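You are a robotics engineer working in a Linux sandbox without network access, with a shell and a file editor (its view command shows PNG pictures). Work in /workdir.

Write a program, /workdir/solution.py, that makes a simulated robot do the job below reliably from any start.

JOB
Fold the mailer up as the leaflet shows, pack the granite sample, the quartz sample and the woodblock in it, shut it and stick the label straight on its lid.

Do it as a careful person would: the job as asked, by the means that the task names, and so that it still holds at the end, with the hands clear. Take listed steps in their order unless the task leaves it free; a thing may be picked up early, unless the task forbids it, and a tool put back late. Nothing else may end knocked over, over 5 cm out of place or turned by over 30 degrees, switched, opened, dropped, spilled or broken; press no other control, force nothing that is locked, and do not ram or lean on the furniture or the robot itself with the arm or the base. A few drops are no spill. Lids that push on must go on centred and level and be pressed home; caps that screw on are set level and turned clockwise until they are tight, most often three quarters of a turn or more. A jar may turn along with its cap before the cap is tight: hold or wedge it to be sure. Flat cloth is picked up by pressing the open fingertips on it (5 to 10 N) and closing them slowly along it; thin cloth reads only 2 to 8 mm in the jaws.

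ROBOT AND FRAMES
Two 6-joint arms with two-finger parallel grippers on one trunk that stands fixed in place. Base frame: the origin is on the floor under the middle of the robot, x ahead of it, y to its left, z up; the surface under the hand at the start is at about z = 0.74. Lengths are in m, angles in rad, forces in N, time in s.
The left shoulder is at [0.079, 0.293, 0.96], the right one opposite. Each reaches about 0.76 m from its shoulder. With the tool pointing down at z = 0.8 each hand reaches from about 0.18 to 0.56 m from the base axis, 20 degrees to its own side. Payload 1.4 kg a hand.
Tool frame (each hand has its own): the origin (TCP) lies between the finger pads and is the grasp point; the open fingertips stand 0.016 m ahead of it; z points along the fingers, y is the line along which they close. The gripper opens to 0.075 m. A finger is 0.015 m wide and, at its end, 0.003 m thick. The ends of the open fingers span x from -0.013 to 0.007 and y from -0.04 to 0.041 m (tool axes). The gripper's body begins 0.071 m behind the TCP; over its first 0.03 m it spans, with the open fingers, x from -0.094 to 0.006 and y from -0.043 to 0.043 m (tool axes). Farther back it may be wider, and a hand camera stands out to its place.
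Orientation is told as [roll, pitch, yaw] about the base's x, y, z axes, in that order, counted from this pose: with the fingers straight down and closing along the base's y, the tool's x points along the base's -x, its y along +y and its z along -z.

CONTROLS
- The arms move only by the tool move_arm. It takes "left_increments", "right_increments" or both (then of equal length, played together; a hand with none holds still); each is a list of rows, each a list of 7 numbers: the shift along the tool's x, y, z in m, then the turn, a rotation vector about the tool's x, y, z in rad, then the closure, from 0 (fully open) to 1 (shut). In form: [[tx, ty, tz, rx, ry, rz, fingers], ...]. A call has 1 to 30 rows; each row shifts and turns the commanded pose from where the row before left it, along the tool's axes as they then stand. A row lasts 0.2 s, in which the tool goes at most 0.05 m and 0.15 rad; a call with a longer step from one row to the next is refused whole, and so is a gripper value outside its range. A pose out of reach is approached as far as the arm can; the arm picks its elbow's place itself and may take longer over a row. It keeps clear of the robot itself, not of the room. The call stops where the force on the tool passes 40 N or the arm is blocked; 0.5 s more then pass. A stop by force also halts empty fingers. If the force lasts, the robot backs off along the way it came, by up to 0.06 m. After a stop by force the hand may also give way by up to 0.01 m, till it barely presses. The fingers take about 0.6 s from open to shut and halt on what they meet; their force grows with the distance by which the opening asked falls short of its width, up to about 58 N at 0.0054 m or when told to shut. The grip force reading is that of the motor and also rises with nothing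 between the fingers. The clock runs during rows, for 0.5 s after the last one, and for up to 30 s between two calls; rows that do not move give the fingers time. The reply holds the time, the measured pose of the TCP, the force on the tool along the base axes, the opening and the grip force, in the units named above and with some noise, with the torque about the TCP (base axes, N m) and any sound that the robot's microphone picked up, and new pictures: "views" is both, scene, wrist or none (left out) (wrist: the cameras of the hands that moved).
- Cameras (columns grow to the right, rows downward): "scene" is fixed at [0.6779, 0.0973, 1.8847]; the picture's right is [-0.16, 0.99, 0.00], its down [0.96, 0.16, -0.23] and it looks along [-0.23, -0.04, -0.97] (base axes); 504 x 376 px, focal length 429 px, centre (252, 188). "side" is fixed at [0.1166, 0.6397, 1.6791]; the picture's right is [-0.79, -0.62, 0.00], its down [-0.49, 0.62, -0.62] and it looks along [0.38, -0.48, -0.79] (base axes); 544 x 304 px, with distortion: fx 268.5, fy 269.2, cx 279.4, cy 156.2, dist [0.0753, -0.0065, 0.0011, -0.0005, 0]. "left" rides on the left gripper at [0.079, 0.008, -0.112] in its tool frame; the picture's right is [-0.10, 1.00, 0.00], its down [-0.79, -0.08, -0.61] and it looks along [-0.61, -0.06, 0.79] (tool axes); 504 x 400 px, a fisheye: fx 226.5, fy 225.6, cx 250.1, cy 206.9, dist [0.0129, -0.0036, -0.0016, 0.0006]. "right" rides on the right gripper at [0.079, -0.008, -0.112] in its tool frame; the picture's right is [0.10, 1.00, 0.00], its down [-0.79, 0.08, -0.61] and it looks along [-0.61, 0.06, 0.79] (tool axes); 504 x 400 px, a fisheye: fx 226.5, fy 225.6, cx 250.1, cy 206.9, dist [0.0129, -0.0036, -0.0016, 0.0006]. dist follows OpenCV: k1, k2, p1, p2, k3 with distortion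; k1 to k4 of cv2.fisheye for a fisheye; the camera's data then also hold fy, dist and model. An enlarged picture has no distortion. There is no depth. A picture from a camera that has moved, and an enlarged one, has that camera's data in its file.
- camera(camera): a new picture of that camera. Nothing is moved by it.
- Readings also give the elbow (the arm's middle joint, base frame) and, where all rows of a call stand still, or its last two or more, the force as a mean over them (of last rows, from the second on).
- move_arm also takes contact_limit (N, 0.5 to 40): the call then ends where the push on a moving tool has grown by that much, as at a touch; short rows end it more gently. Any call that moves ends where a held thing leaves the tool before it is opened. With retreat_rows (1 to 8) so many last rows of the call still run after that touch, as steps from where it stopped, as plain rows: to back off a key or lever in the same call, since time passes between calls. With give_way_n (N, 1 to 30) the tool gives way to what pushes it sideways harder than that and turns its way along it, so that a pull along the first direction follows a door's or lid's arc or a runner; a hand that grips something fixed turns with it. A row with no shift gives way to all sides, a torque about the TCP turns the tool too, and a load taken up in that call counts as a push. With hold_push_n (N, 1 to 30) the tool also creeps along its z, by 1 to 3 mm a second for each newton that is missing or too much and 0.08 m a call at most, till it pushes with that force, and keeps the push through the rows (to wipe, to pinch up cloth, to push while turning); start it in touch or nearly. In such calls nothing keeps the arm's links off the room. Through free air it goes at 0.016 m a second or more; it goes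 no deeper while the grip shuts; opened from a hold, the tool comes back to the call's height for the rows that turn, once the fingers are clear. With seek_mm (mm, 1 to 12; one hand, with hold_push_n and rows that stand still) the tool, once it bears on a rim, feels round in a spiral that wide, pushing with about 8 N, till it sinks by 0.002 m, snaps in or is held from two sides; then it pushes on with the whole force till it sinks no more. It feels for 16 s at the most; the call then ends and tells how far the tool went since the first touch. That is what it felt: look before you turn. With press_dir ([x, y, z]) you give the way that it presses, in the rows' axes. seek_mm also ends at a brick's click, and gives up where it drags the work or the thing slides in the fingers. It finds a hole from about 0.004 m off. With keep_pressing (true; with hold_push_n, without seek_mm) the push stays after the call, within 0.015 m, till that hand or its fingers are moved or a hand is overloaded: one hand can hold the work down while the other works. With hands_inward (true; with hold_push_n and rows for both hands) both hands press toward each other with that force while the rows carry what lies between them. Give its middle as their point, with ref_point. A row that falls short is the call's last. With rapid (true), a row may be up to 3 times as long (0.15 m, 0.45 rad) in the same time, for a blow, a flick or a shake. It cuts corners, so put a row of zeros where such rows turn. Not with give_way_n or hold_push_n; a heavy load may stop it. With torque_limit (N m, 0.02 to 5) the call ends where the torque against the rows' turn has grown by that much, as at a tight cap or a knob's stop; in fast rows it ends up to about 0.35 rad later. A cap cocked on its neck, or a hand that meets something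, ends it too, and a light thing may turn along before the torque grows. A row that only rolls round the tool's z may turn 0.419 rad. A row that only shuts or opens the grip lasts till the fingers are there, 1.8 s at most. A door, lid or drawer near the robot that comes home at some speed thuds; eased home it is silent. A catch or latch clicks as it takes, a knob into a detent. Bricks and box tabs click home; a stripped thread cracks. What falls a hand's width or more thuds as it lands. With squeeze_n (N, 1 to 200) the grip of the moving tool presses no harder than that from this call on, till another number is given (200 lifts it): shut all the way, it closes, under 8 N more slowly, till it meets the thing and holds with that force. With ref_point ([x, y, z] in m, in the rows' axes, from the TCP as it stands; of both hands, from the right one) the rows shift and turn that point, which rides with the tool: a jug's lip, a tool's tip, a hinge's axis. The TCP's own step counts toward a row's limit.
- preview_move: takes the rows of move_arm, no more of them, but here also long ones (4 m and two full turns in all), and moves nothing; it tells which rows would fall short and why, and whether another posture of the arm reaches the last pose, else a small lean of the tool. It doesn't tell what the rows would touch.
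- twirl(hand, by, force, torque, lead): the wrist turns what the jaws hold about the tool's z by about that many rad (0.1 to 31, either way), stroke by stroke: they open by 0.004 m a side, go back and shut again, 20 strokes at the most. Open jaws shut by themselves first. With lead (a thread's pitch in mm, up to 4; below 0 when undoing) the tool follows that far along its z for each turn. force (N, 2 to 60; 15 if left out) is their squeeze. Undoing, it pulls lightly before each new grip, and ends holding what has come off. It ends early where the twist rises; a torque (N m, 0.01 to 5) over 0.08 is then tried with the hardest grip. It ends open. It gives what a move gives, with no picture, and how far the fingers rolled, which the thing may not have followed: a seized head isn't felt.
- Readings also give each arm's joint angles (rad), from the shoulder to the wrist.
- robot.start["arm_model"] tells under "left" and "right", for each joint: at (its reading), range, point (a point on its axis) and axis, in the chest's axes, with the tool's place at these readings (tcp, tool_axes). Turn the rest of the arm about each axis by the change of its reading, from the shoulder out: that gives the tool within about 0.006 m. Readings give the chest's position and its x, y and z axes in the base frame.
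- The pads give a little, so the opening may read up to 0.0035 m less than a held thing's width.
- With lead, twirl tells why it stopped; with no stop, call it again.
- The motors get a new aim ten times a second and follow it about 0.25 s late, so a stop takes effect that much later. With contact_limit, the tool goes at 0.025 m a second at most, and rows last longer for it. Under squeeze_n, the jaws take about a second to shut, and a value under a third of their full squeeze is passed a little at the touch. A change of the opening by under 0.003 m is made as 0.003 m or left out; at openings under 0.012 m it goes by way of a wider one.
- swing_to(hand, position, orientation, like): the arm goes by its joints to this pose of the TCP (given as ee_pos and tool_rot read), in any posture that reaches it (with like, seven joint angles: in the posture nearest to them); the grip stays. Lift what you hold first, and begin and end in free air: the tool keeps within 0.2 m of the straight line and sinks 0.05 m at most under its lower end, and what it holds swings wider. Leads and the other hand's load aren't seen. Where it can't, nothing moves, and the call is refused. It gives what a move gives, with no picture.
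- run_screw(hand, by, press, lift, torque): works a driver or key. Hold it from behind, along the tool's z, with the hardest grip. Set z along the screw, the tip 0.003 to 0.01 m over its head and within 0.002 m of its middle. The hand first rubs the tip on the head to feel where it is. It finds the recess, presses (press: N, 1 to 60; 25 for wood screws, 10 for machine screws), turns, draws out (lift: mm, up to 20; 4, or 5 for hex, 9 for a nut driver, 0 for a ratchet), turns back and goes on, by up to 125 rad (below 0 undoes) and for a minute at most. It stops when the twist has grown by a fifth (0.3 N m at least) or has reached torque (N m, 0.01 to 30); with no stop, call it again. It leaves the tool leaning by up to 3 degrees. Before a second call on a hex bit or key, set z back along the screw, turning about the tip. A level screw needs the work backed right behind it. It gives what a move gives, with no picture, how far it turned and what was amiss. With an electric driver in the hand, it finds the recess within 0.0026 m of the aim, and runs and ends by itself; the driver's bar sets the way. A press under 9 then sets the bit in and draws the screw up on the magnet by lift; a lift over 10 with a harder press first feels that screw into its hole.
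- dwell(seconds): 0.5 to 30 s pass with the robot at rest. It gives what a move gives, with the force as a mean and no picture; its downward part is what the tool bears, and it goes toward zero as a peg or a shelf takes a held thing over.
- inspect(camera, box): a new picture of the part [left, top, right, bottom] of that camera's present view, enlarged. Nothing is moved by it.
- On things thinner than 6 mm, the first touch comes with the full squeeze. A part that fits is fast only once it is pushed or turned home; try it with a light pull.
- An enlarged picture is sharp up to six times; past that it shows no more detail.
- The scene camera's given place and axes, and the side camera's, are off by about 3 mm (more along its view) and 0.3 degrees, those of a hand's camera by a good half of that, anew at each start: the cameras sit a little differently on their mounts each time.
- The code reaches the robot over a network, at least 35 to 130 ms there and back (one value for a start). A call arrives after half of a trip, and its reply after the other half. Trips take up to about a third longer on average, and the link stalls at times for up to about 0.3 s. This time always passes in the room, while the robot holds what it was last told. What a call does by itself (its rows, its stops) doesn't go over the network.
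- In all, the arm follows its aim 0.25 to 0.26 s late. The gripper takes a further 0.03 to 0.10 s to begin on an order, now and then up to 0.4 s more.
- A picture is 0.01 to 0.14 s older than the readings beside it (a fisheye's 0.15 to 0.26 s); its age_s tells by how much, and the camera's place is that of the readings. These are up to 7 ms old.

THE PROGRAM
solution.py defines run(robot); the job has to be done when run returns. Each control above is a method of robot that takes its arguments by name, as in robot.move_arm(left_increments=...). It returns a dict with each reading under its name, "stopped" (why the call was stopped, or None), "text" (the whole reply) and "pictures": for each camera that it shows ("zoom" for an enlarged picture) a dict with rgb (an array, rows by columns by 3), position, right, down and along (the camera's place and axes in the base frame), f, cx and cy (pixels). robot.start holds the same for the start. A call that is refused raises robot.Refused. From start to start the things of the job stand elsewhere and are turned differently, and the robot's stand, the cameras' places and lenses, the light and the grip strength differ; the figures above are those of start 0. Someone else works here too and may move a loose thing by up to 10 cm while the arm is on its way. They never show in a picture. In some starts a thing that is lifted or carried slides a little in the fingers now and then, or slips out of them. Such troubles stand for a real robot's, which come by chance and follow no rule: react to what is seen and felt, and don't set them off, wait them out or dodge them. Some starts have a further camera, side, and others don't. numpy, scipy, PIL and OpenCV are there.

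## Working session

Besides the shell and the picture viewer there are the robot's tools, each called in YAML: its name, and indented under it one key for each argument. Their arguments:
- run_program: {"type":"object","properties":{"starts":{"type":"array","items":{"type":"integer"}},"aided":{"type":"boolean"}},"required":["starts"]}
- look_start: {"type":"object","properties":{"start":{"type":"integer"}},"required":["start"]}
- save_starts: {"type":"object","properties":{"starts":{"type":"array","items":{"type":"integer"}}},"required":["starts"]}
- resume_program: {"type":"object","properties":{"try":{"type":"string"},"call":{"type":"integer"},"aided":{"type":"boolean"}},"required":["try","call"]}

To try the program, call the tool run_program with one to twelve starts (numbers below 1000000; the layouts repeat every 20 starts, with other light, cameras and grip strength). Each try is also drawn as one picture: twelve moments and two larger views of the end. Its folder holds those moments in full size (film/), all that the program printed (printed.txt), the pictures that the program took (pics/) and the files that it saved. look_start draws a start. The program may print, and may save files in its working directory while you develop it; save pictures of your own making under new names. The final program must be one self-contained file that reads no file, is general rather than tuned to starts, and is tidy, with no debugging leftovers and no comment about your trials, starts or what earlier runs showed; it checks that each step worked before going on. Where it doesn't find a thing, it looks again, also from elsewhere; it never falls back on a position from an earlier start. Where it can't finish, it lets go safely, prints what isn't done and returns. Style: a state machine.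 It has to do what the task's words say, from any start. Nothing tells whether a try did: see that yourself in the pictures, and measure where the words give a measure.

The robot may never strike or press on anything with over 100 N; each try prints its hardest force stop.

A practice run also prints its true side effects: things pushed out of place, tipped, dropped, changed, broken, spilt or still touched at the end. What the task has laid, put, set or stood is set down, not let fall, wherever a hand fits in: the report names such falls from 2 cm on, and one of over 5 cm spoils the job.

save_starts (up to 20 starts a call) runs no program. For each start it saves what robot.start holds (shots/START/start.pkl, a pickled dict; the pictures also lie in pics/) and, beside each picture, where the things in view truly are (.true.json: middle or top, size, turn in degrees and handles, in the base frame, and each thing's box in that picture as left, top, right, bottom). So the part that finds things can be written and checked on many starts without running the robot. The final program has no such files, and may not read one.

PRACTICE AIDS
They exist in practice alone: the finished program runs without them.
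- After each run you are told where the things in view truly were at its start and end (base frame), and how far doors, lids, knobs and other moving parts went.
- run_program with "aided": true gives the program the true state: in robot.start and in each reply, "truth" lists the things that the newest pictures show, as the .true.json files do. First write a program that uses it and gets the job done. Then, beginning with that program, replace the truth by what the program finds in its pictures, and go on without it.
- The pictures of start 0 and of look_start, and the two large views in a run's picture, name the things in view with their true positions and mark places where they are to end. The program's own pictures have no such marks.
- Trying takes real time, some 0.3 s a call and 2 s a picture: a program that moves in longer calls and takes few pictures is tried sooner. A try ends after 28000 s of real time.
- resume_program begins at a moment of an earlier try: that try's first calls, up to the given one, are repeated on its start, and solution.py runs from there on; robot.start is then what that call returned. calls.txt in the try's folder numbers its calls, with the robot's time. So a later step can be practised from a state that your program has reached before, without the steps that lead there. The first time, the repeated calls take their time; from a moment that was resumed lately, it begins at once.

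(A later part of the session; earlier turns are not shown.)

View /workdir/view/scenes0.png

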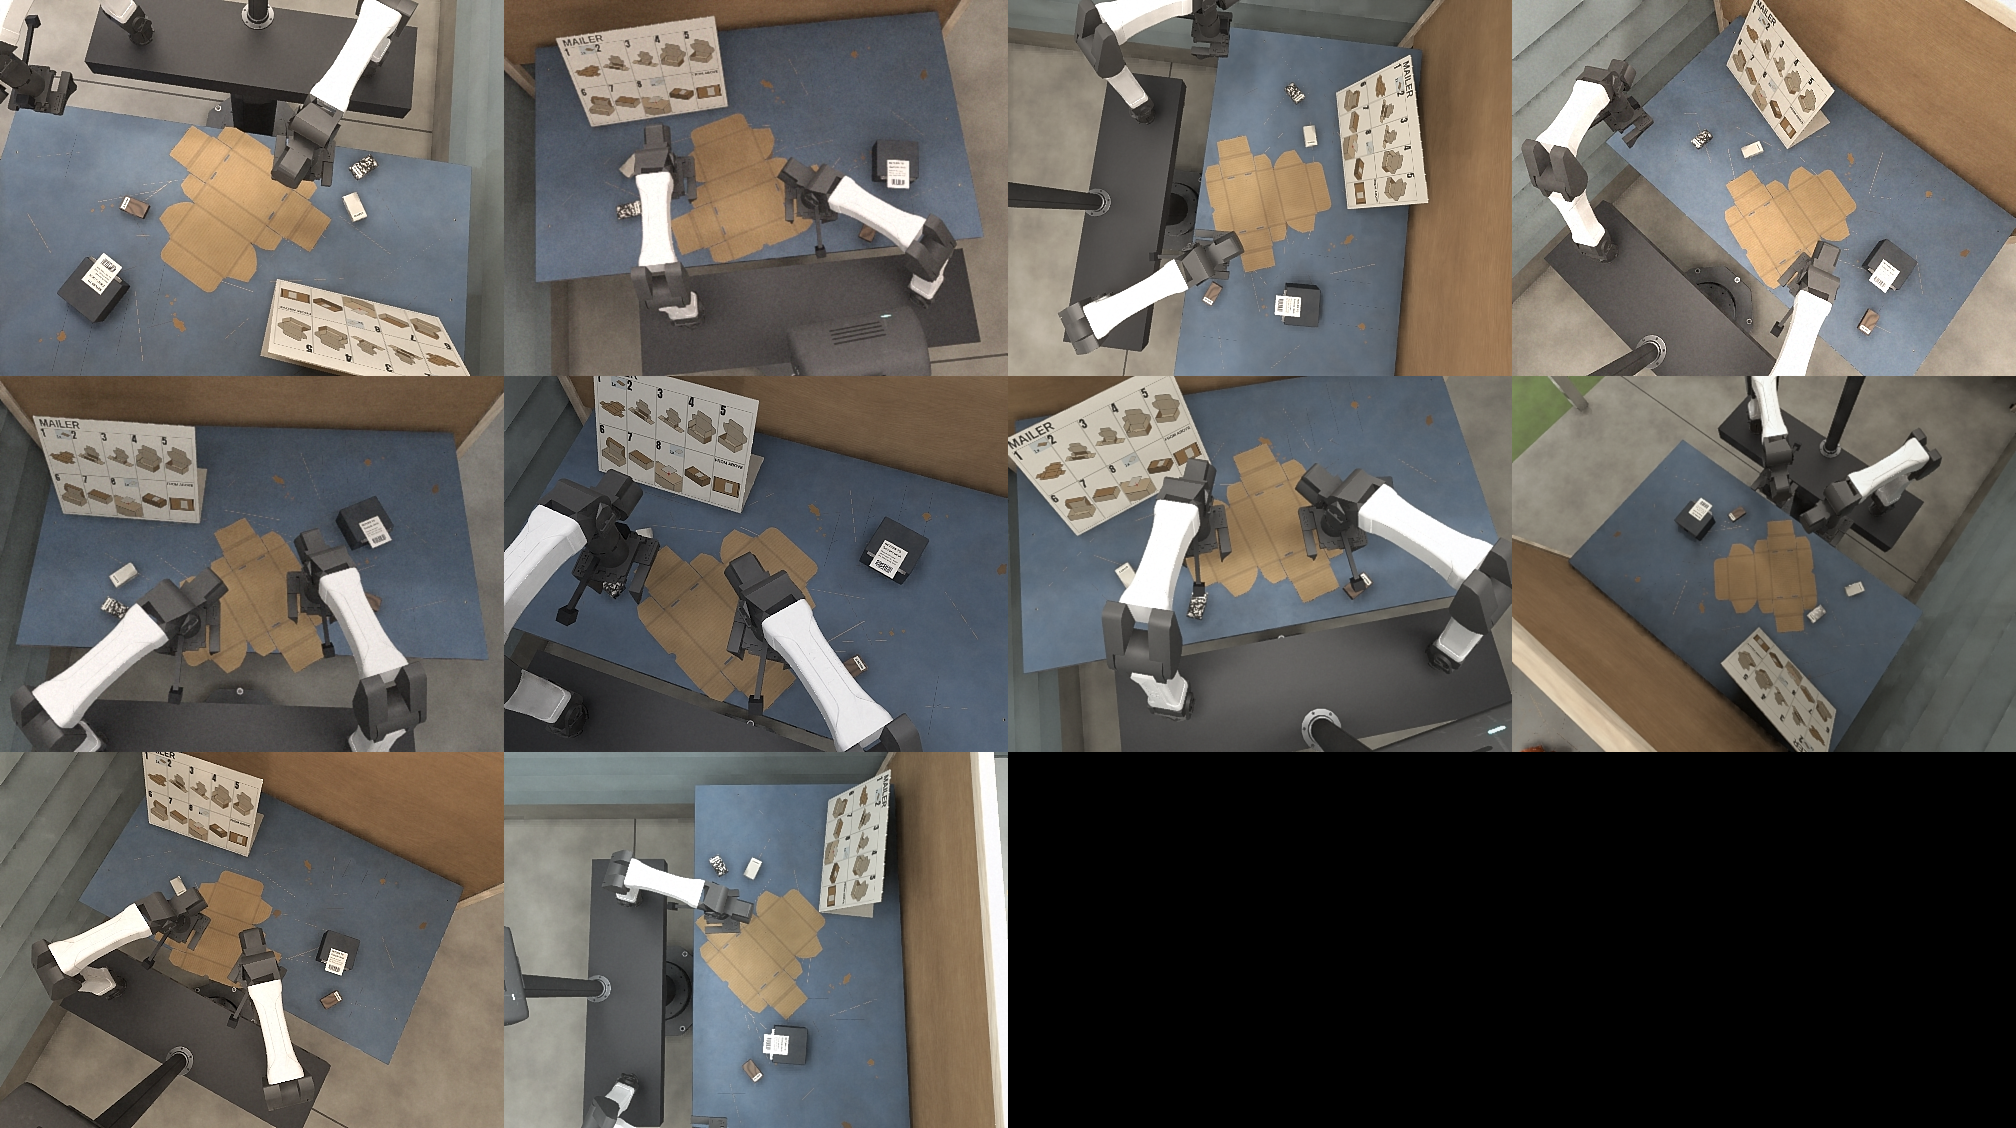

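View /workdir/view/s0.png

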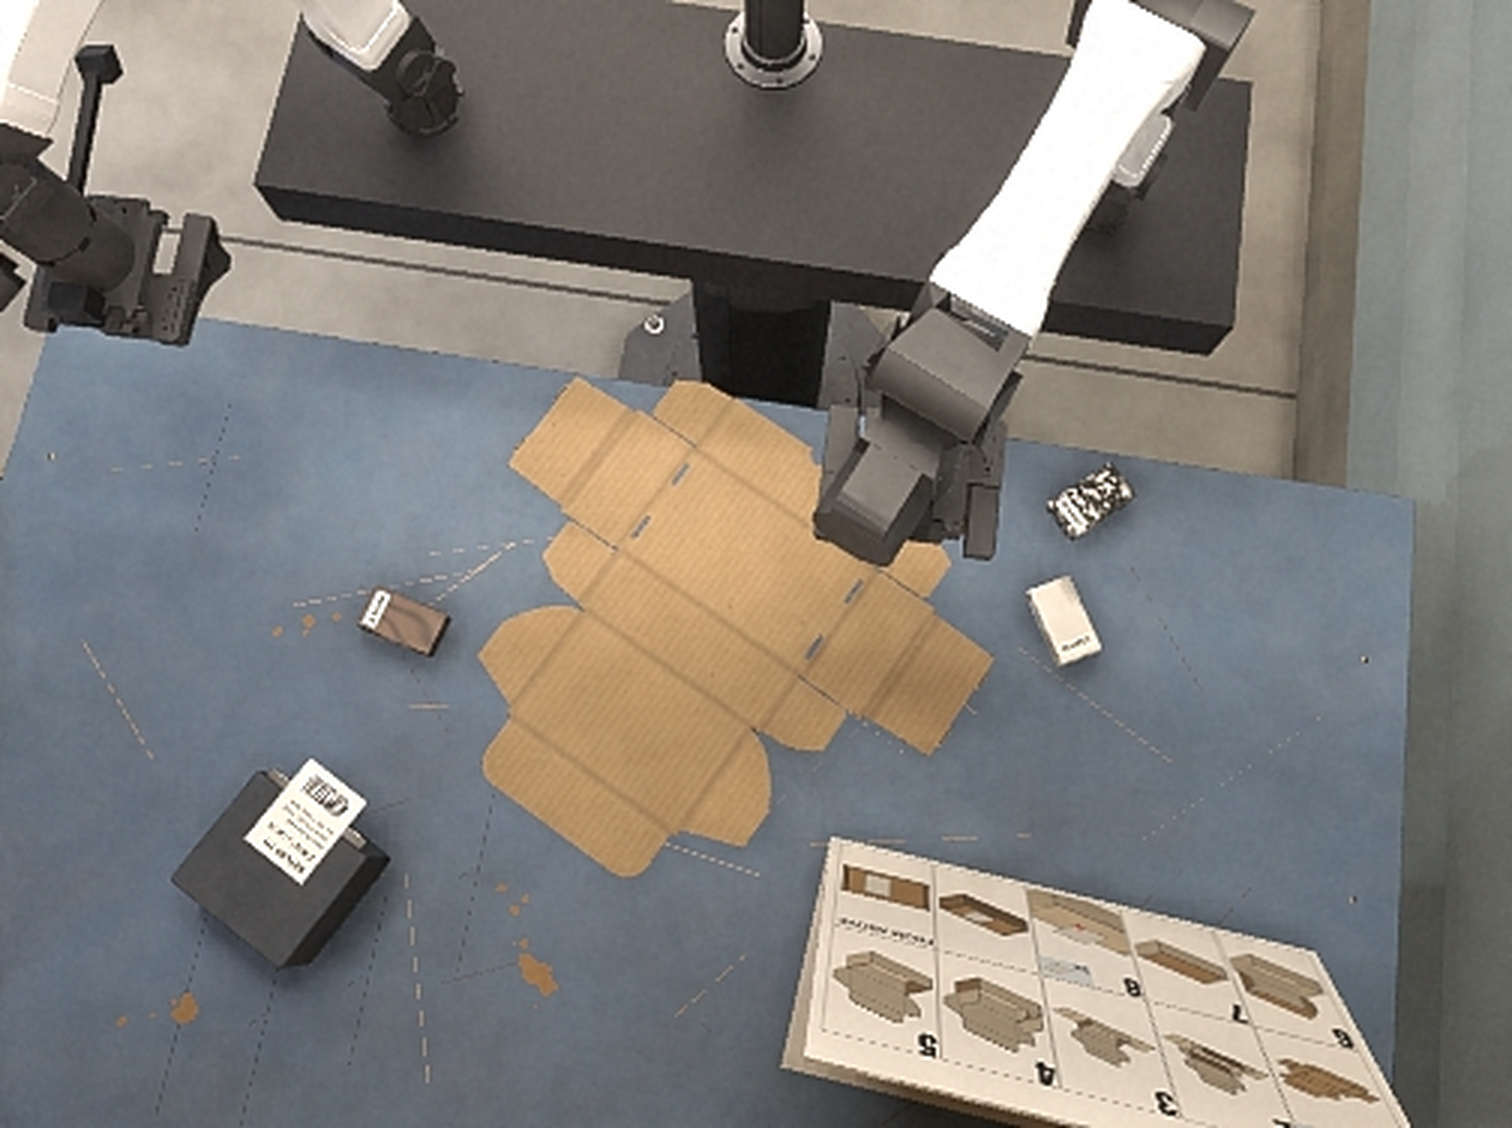

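View /workdir/view/l0.png

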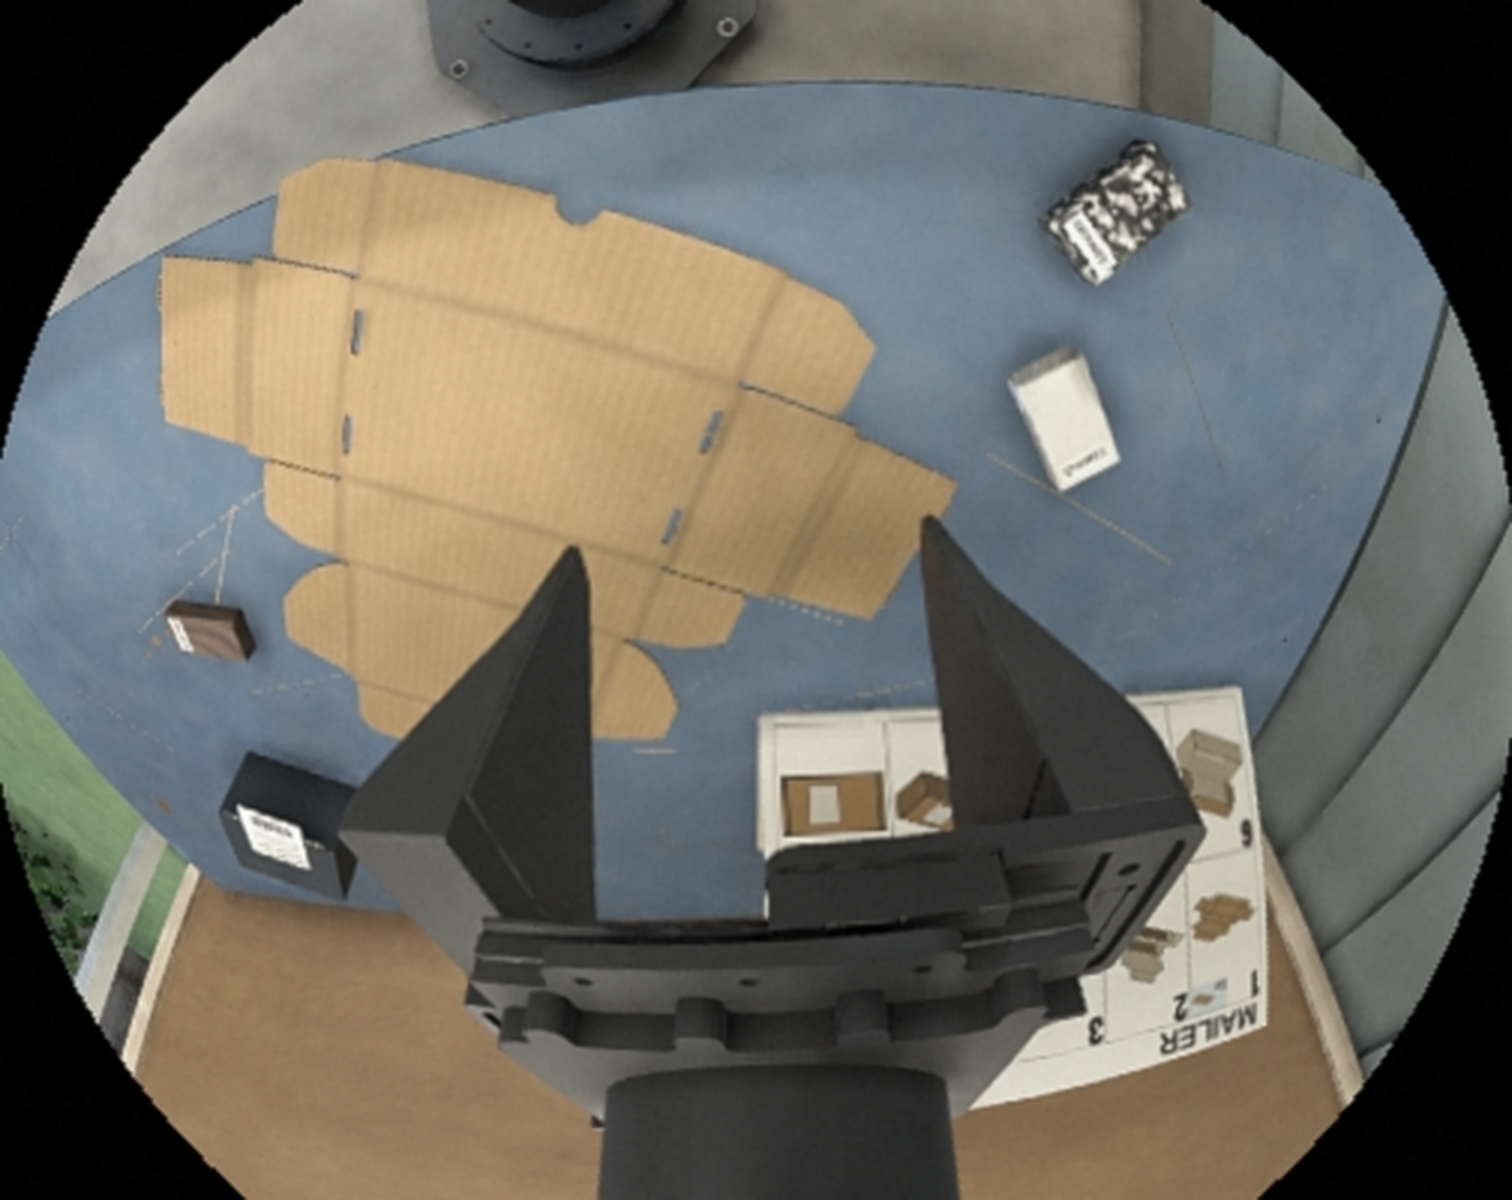

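```bash
cd /workdir; cat > solution.py <<'EOF'
import numpy as np, pickle
from PIL import Image
def run(robot):
    print([m for m in dir(robot) if not m.startswith('_')])
    for i,box in enumerate([[25,30,115,100],[105,35,205,105],[40,85,130,150],[115,90,205,150],[30,35,70,75],[55,45,105,95],[100,100,150,150],[160,100,205,150],[325,110,405,185]]):
        r=robot.inspect(camera='scene',box=box)
        p=r['pictures']['zoom']
        print(box,p['rgb'].shape,{k:v for k,v in p.items() if k!='rgb'}, r.keys())
    r=robot.camera(camera='left')
    print(r['text'])
    print(r.get('truth'))
EOF
```

```text
(no output)
```

run_program:
  starts: [4]
  aided: true

```text
start 4: the program ran to its end; ended at 1 s after 10 calls; force stops 0; side effects: none; picture: runs/002_start4/film.png
truly, at the start (base frame, m): mailer middle [0.474, -0.094, 0.741], turned 31.0 degrees; granite sample middle [0.406, 0.335, 0.749], turned 153.0 degrees; mailer inside top [0.472, -0.091, 0.743], turned 31.0 degrees; quartz sample middle [0.504, 0.324, 0.749], turned -141.0 degrees; woodblock middle [0.451, -0.375, 0.749], turned 160.0 degrees; label middle [0.636, -0.391, 0.815], turned -65.0 degrees; mailer left wall top middle [0.329, -0.182, 0.741], turned to -0.0 degrees (shut 90.0, open 0.0); mailer left outer wall middle [0.358, -0.164, 0.741], turned to -0.0 degrees (shut 90.0, open 0.0); mailer left inner wall middle [0.299, -0.2, 0.741], turned to -0.0 degrees (shut 90.0, open 0.0); mailer left front ear middle [0.412, -0.236, 0.741], turned to -0.0 degrees (shut 90.0, open 0.0); mailer left back ear middle [0.32, -0.083, 0.741], turned to 0.0 degrees (shut 90.0, open 0.0); mailer front wall middle [0.521, -0.171, 0.741], turned to 0.0 degrees (shut 90.0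, open 0.0); mailer left lid wing middle [0.282, 0.0, 0.741], turned to 0.0 degrees (shut 90.0, open 0.0); mailer back wall middle [0.427, -0.017, 0.741], turned to -0.0 degrees (shut 90.0, open 0.0); mailer tuck flap middle [0.337, 0.132, 0.741], turned to -0.0 degrees (shut 90.0, open 0.0); mailer lid middle [0.381, 0.059, 0.741], turned to -0.0 degrees (shut 90.0, open 0.0)
truly, at the end (base frame, m): mailer middle [0.474, -0.094, 0.741], turned 31.0 degrees; granite sample middle [0.406, 0.335, 0.749], turned 153.0 degrees; mailer inside top [0.472, -0.091, 0.743], turned 31.0 degrees; quartz sample middle [0.504, 0.324, 0.749], turned -141.0 degrees; woodblock middle [0.451, -0.375, 0.749], turned 160.0 degrees; label middle [0.636, -0.391, 0.815], turned -65.0 degrees; mailer left wall top middle [0.329, -0.182, 0.741], turned to -0.0 degrees (shut 90.0, open 0.0); mailer left outer wall middle [0.358, -0.164, 0.741], turned to -0.0 degrees (shut 90.0, open 0.0); mailer left inner wall middle [0.299, -0.2, 0.741], turned to -0.0 degrees (shut 90.0, open 0.0); mailer left front ear middle [0.412, -0.236, 0.741], turned to -0.0 degrees (shut 90.0, open 0.0); mailer left back ear middle [0.32, -0.083, 0.741], turned to 0.0 degrees (shut 90.0, open 0.0); mailer front wall middle [0.521, -0.171, 0.741], turned to 0.0 degrees (shut 90.0, open 0.0); mailer left lid wing middle [0.282, 0.0, 0.741], turned to 0.0 degrees (shut 90.0, open 0.0); mailer back wall middle [0.427, -0.017, 0.741], turned to -0.0 degrees (shut 90.0, open 0.0); mailer tuck flap middle [0.337, 0.132, 0.741], turned to -0.0 degrees (shut 90.0, open 0.0); mailer lid middle [0.381, 0.059, 0.741], turned to -0.0 degrees (shut 90.0, open 0.0)
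truly, parts that move: mailer left wall top turns from 90 (shut) to 0 (open) degrees: -0 at the start, -0 to -0 on the way, -0 at the end; mailer left outer wall turns from 90 (shut) to 0 (open) degrees: -0 at the start, -0 to -0 on the way, -0 at the end; mailer left inner wall turns from 90 (shut) to 0 (open) degrees: -0 at the start, -0 to -0 on the way, -0 at the end; mailer left front ear turns from 90 (shut) to 0 (open) degrees: -0 at the start, -0 to -0 on the way, -0 at the end; mailer left back ear turns from 90 (shut) to 0 (open) degrees: 0 at the start, 0 to 0 on the way, 0 at the end; mailer front wall turns from 90 (shut) to 0 (open) degrees: 0 at the start, 0 to 0 on the way, 0 at the end; mailer left lid wing turns from 90 (shut) to 0 (open) degrees: 0 at the start, 0 to 0 on the way, 0 at the end; mailer back wall turns from 90 (shut) to 0 (open) degrees: -0 at the start, -0 to -0 on the way, -0 at the end
, 'top': [0.472, -0.091, 0.743], 'size': [0.162, 0.091], 'yaw': 31.0}, {'name': 'quartz sample', 'centre': [0.504, 0.324, 0.749], 'size': [0.04, 0.072, 0.018], 'yaw': -141.0, 'tilt': 0, 'foot_top_z': [0.74, 0.758]}, {'name': 'woodblock', 'centre': [0.451, -0.375, 0.749], 'size': [0.04, 0.072, 0.018], 'yaw': 160.0, 'tilt': 0, 'foot_top_z': [0.74, 0.758]}, {'name': 'label', 'centre': [0.636, -0.391, 0.815], 'size': [0.06, 0.08, 0.0], 'yaw': -65.0, 'tilt': 0, 'foot_top_z': [0.815, 0.816]}, {'name': 'mailer left wall top', 'centre': [0.329, -0.182, 0.741], 'moves': 'turns', 'axis': [-0.52, 0.86, 0.0], 'pivot': [0.332, -0.18, 0.741], 'now': -0.0, 'shut_open': [90.0, 0.0]}, {'name': 'mailer left outer wall', 'centre': [0.358, -0.164, 0.741], 'moves': 'turns', 'axis': [-0.52, 0.86, 0.0], 'pivot': [0.386, -0.148, 0.741], 'now': -0.0, 'shut_open': [90.0, 0.0]},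 {'name': 'mailer left inner wall', 'centre': [0.299, -0.2, 0.741], 'handles': [[0.279, -0.212, 0.741]], 'moves': 'turns', 'axis': [-0.52, 0.86, 0.0], 'pivot': [0.326, -0.184, 0.741], 'now': -0.0, 'shut_open': [90.0, 0.0]}, {'name': 'mailer left front ear', 'centre': [0.412, -0.236, 0.741], 'handles': [[0.392, -0.243, 0.741]], 'moves': 'turns', 'axis': [-0.52, 0.86, 0.0], 'pivot': [0.436, -0.224, 0.741], 'now': -0.0, 'shut_open': [90.0, 0.0]}, {'name': 'mailer left back ear', 'centre': [0.32, -0.083, 0.741], 'handles': [[0.304, -0.097, 0.741]], 'moves': 'turns', 'axis': [-0.52, 0.86, 0.0], 'pivot': [0.341, -0.068, 0.741], 'now': 0.0, 'shut_open': [90.0, 0.0]}, {'name': 'mailer front wall', 'centre': [0.521, -0.171, 0.741], 'moves': 'turns', 'axis': [-0.86, -0.52, 0.0], 'pivot': [0.505, -0.145, 0.741], 'now': 0.0, 'shut_open': [90.0, 0.0]}, {'name': 'mailer left lid wing', 'centre': [0.282, 0.0, 0.741], 'handles': [[0.257, -0.001, 0.741]], 'moves': 'turns', 'axis': [-0.52, 0.86, 0.0], 'pivot': [0.303, 0.01, 0.741], 'now': 0.0, 'shut_open': [90.0, 0.0]}, {'name': 'mailer back wall', 'centre': [0.427, -0.017, 0.741], 'moves': 'turns', 'axis': [0.86, 0.52, 0.0], 'pivot': [0.444, -0.044, 0.741], 'now': -0.0, 'shut_open': [90.0, 0.0]}, {'name': 'mailer tuck flap', 'centre': [0.337, 0.132, 0.741], 'handles': [[0.327, 0.15, 0.741]], 'moves': 'turns', 'axis': [0.86, 0.52, 0.0], 'pivot': [0.352, 0.108, 0.741], 'now': -0.0, 'shut_open': [90.0, 0.0]}, {'name': 'mailer lid', 'centre': [0.381, 0.059, 0.741], 'moves': 'turns', 'axis': [0.86, 0.52, 0.0], 'pivot': [0.411, 0.01, 0.741], 'now': -0.0, 'shut_open': [90.0, 0.0]}]
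```

View /workdir/view/scenes1.png

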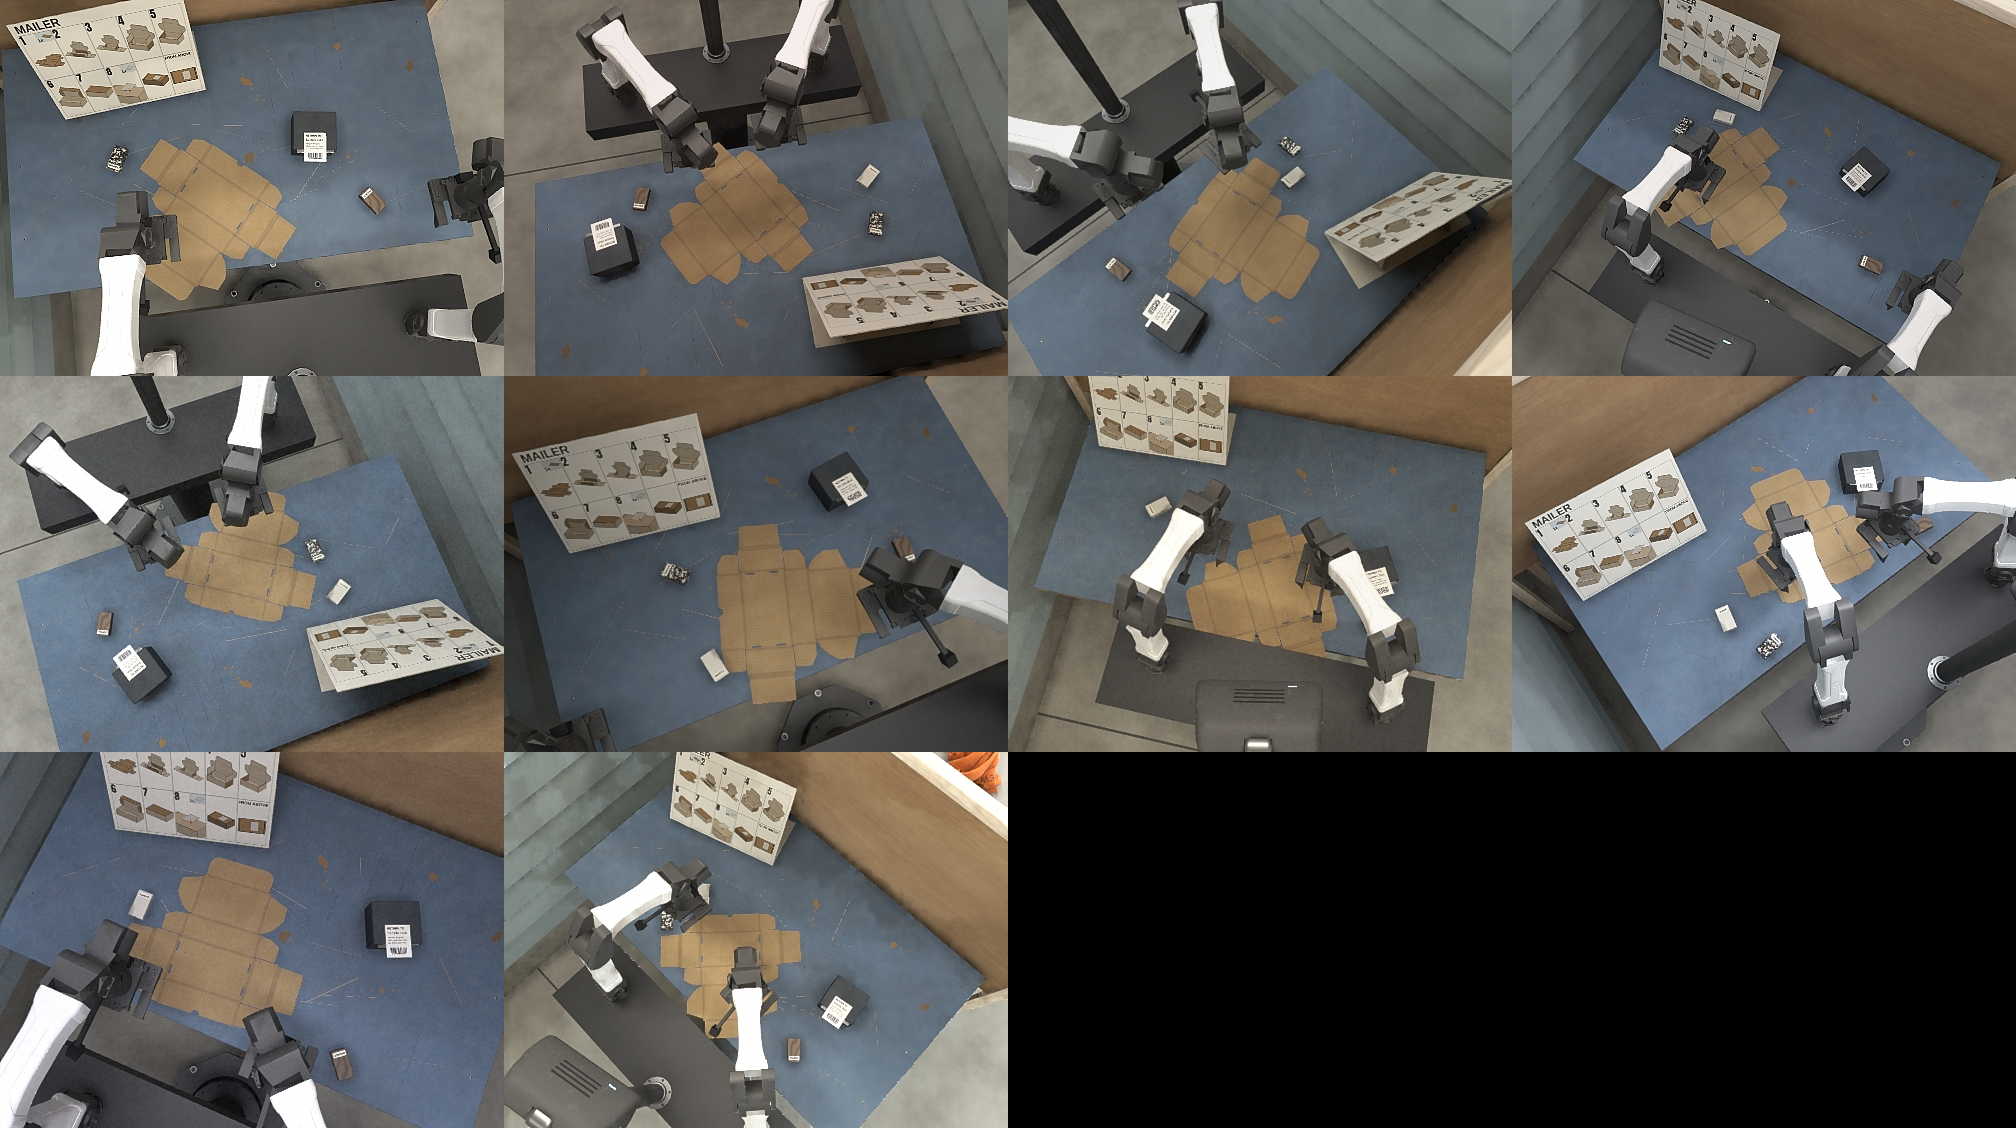

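```bash
cd /workdir; ls -R runs/002_start4 | head -60; head -c 2500 runs/002_start4/printed.txt; cat runs/002_start4/calls.txt
```

```text
runs/002_start4:
calls.txt
film
film.png
pics
printed.txt
solution.py

runs/002_start4/film:
00_0s.png
01_0s.png
02_0s.png
03_0s.png
04_0s.png
05_0s.png
06_1s.png
07_1s.png
08_1s.png
09_1s.png
10_1s.png
11_1s.png

runs/002_start4/pics:
000_left.json
000_left.png
000_right.json
000_right.png
000_scene.json
000_scene.png
000_side.json
000_side.png
001_zoom.json
001_zoom.png
002_zoom.json
002_zoom.png
003_zoom.json
003_zoom.png
004_zoom.json
004_zoom.png
005_zoom.json
005_zoom.png
006_zoom.json
006_zoom.png
007_zoom.json
007_zoom.png
008_zoom.json
008_zoom.png
009_zoom.json
009_zoom.png
010_left.json
010_left.png
['Refused', 'start']
[25, 30, 115, 100] (376, 504, 3) {'position': array([ 0.1587, -0.0589,  1.8754]), 'right': array([ 0.0346, -0.9994,  0.    ]), 'down': array([-0.9446, -0.0327, -0.3266]), 'along': array([ 0.3264,  0.0113, -0.9452]), 'f': 2186.1, 'cx': 1229.6, 'cy': 848.7, 'age_s': 0.082} dict_keys(['stopped', 'text', '5.37 times; it has an f, cx and cy of its own', 'truth', 'pictures'])
[105, 35, 205, 105] (376, 504, 3) {'position': array([ 0.1587, -0.0589,  1.8754]), 'right': array([ 0.0346, -0.9994,  0.    ]), 'down': array([-0.9446, -0.0327, -0.3266]), 'along': array([ 0.3264,  0.0113, -0.9452]), 'f': 2051.2, 'cx': 740.9, 'cy': 782.7, 'age_s': 0.085} dict_keys(['stopped', 'text', '5.04 times; it has an f, cx and cy of its own', 'truth', 'pictures'])
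[40, 85, 130, 150] (376, 504, 3) {'position': array([ 0.1587, -0.0589,  1.8754]), 'right': array([ 0.0346, -0.9994,  0.    ]), 'down': array([-0.9446, -0.0327, -0.3266]), 'along': array([ 0.3264,  0.0113, -0.9452]), 'f': 2279.1, 'cx': 1187.2, 'cy': 582.8, 'age_s': 0.079} dict_keys(['stopped', 'text', '5.60 times; it has an f, cx and cy of its own', 'truth', 'pictures'])
[115, 90, 205, 150] (376, 504, 3) {'position': array([ 0.1587, -0.0589,  1.8754]), 'right': array([ 0.0346, -0.9994,  0.    ]), 'down': array([-0.9446, -0.0327, -0.3266]), 'along': array([ 0.3264,  0.0113, -0.9452]), 'f': 2279.1, 'cx': 767.2, 'cy': 568.8, 'age_s': 0.092} dict_keys(['stopped', 'text', '5.60 times; it has an f, cx and cy of its own', 'truth', 'pictures'])
[30, 35, 70, 75] (376, 504, 3) {'position': array([ 0.1587, -0.0589,  1.8754]), 'right': array([ 0.0346, -0.9994,  0.    ]), 'down': array([-0.9446, -0.0327, -0.3266]), 'along': array([ 0.3264,  0.0113, -0.9452]), 'f': 3825.7, 'cx': 2150.8, 'cy': 1438.2, 'age_s': 0.096} dict_keys(['stopped', 'text', '9.40 times; it has an f, cx and cy of its own', 'truth', 'pictures'])
[55, 45, 105, 95] (376, 504, 3) {'position': array([ 0.1587, -0.0589,  1.8754]), 'right': array([ 0.0346, -0.9994,  0.    ]), 'down': array([-0.9446, -0.0327, -0.3266]), 'along': array([ 0.3264,  0.0113, -0.9452]), 'f': 3060.5, 'cx': 1545.4, 'cy': 1075.4, 'age_s': 0.099} dict_keys(['stopped', 'text', '7.52 times; it has an f, cx and cy of its own', 'truth', 'pictures'])
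[100, 100, 150, 150] (376, 504, 3) {'position': array([ 0.1587, -0.0589,  1.8754]), 'right': array([ 0.0346, -0.9994,  0.    ]), 'down': array([-0.9446, -0.0327, -0.3266]), 'along': array([ 0.3264,  0.0113, -0.9452]), 'f': 3060.5, 'cx': 1207.1 0.1 s inspect
2 0.1 s inspect
3 0.2 s inspect
4 0.3 s inspect
5 0.3 s inspect
6 0.4 s inspect
7 0.5 s inspect
8 0.6 s inspect
9 0.6 s inspect
10 0.7 s camera
```

```bash
cd /workdir; cat > tools/mont.py <<'EOF'
import sys
from PIL import Image
# usage: mont.py out cols scale files...
out,cols,sc=sys.argv[1],int(sys.argv[2]),float(sys.argv[3]); fs=sys.argv[4:]
ims=[Image.open(f).convert('RGB') for f in fs]
ims=[i.resize((int(i.width*sc),int(i.height*sc)),Image.LANCZOS) for i in ims]
W=max(i.width for i in ims);H=max(i.height for i in ims)
rows=(len(ims)+cols-1)//cols
m=Image.new('RGB',(W*cols,H*rows))
from PIL import ImageDraw
for k,i in enumerate(ims):
    ImageDraw.Draw(i).text((3,3),fs[k].split('/')[-1],fill=(255,255,0))
    m.paste(i,((k%cols)*W,(k//cols)*H))
m.save(out)
EOF
python3 tools/mont.py view/a.png 2 1.8 runs/002_start4/pics/00[1-4]_zoom.png; python3 tools/mont.py view/b.png 3 1.2 runs/002_start4/pics/00[5-9]_zoom.png
```

```text
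(no output)
```

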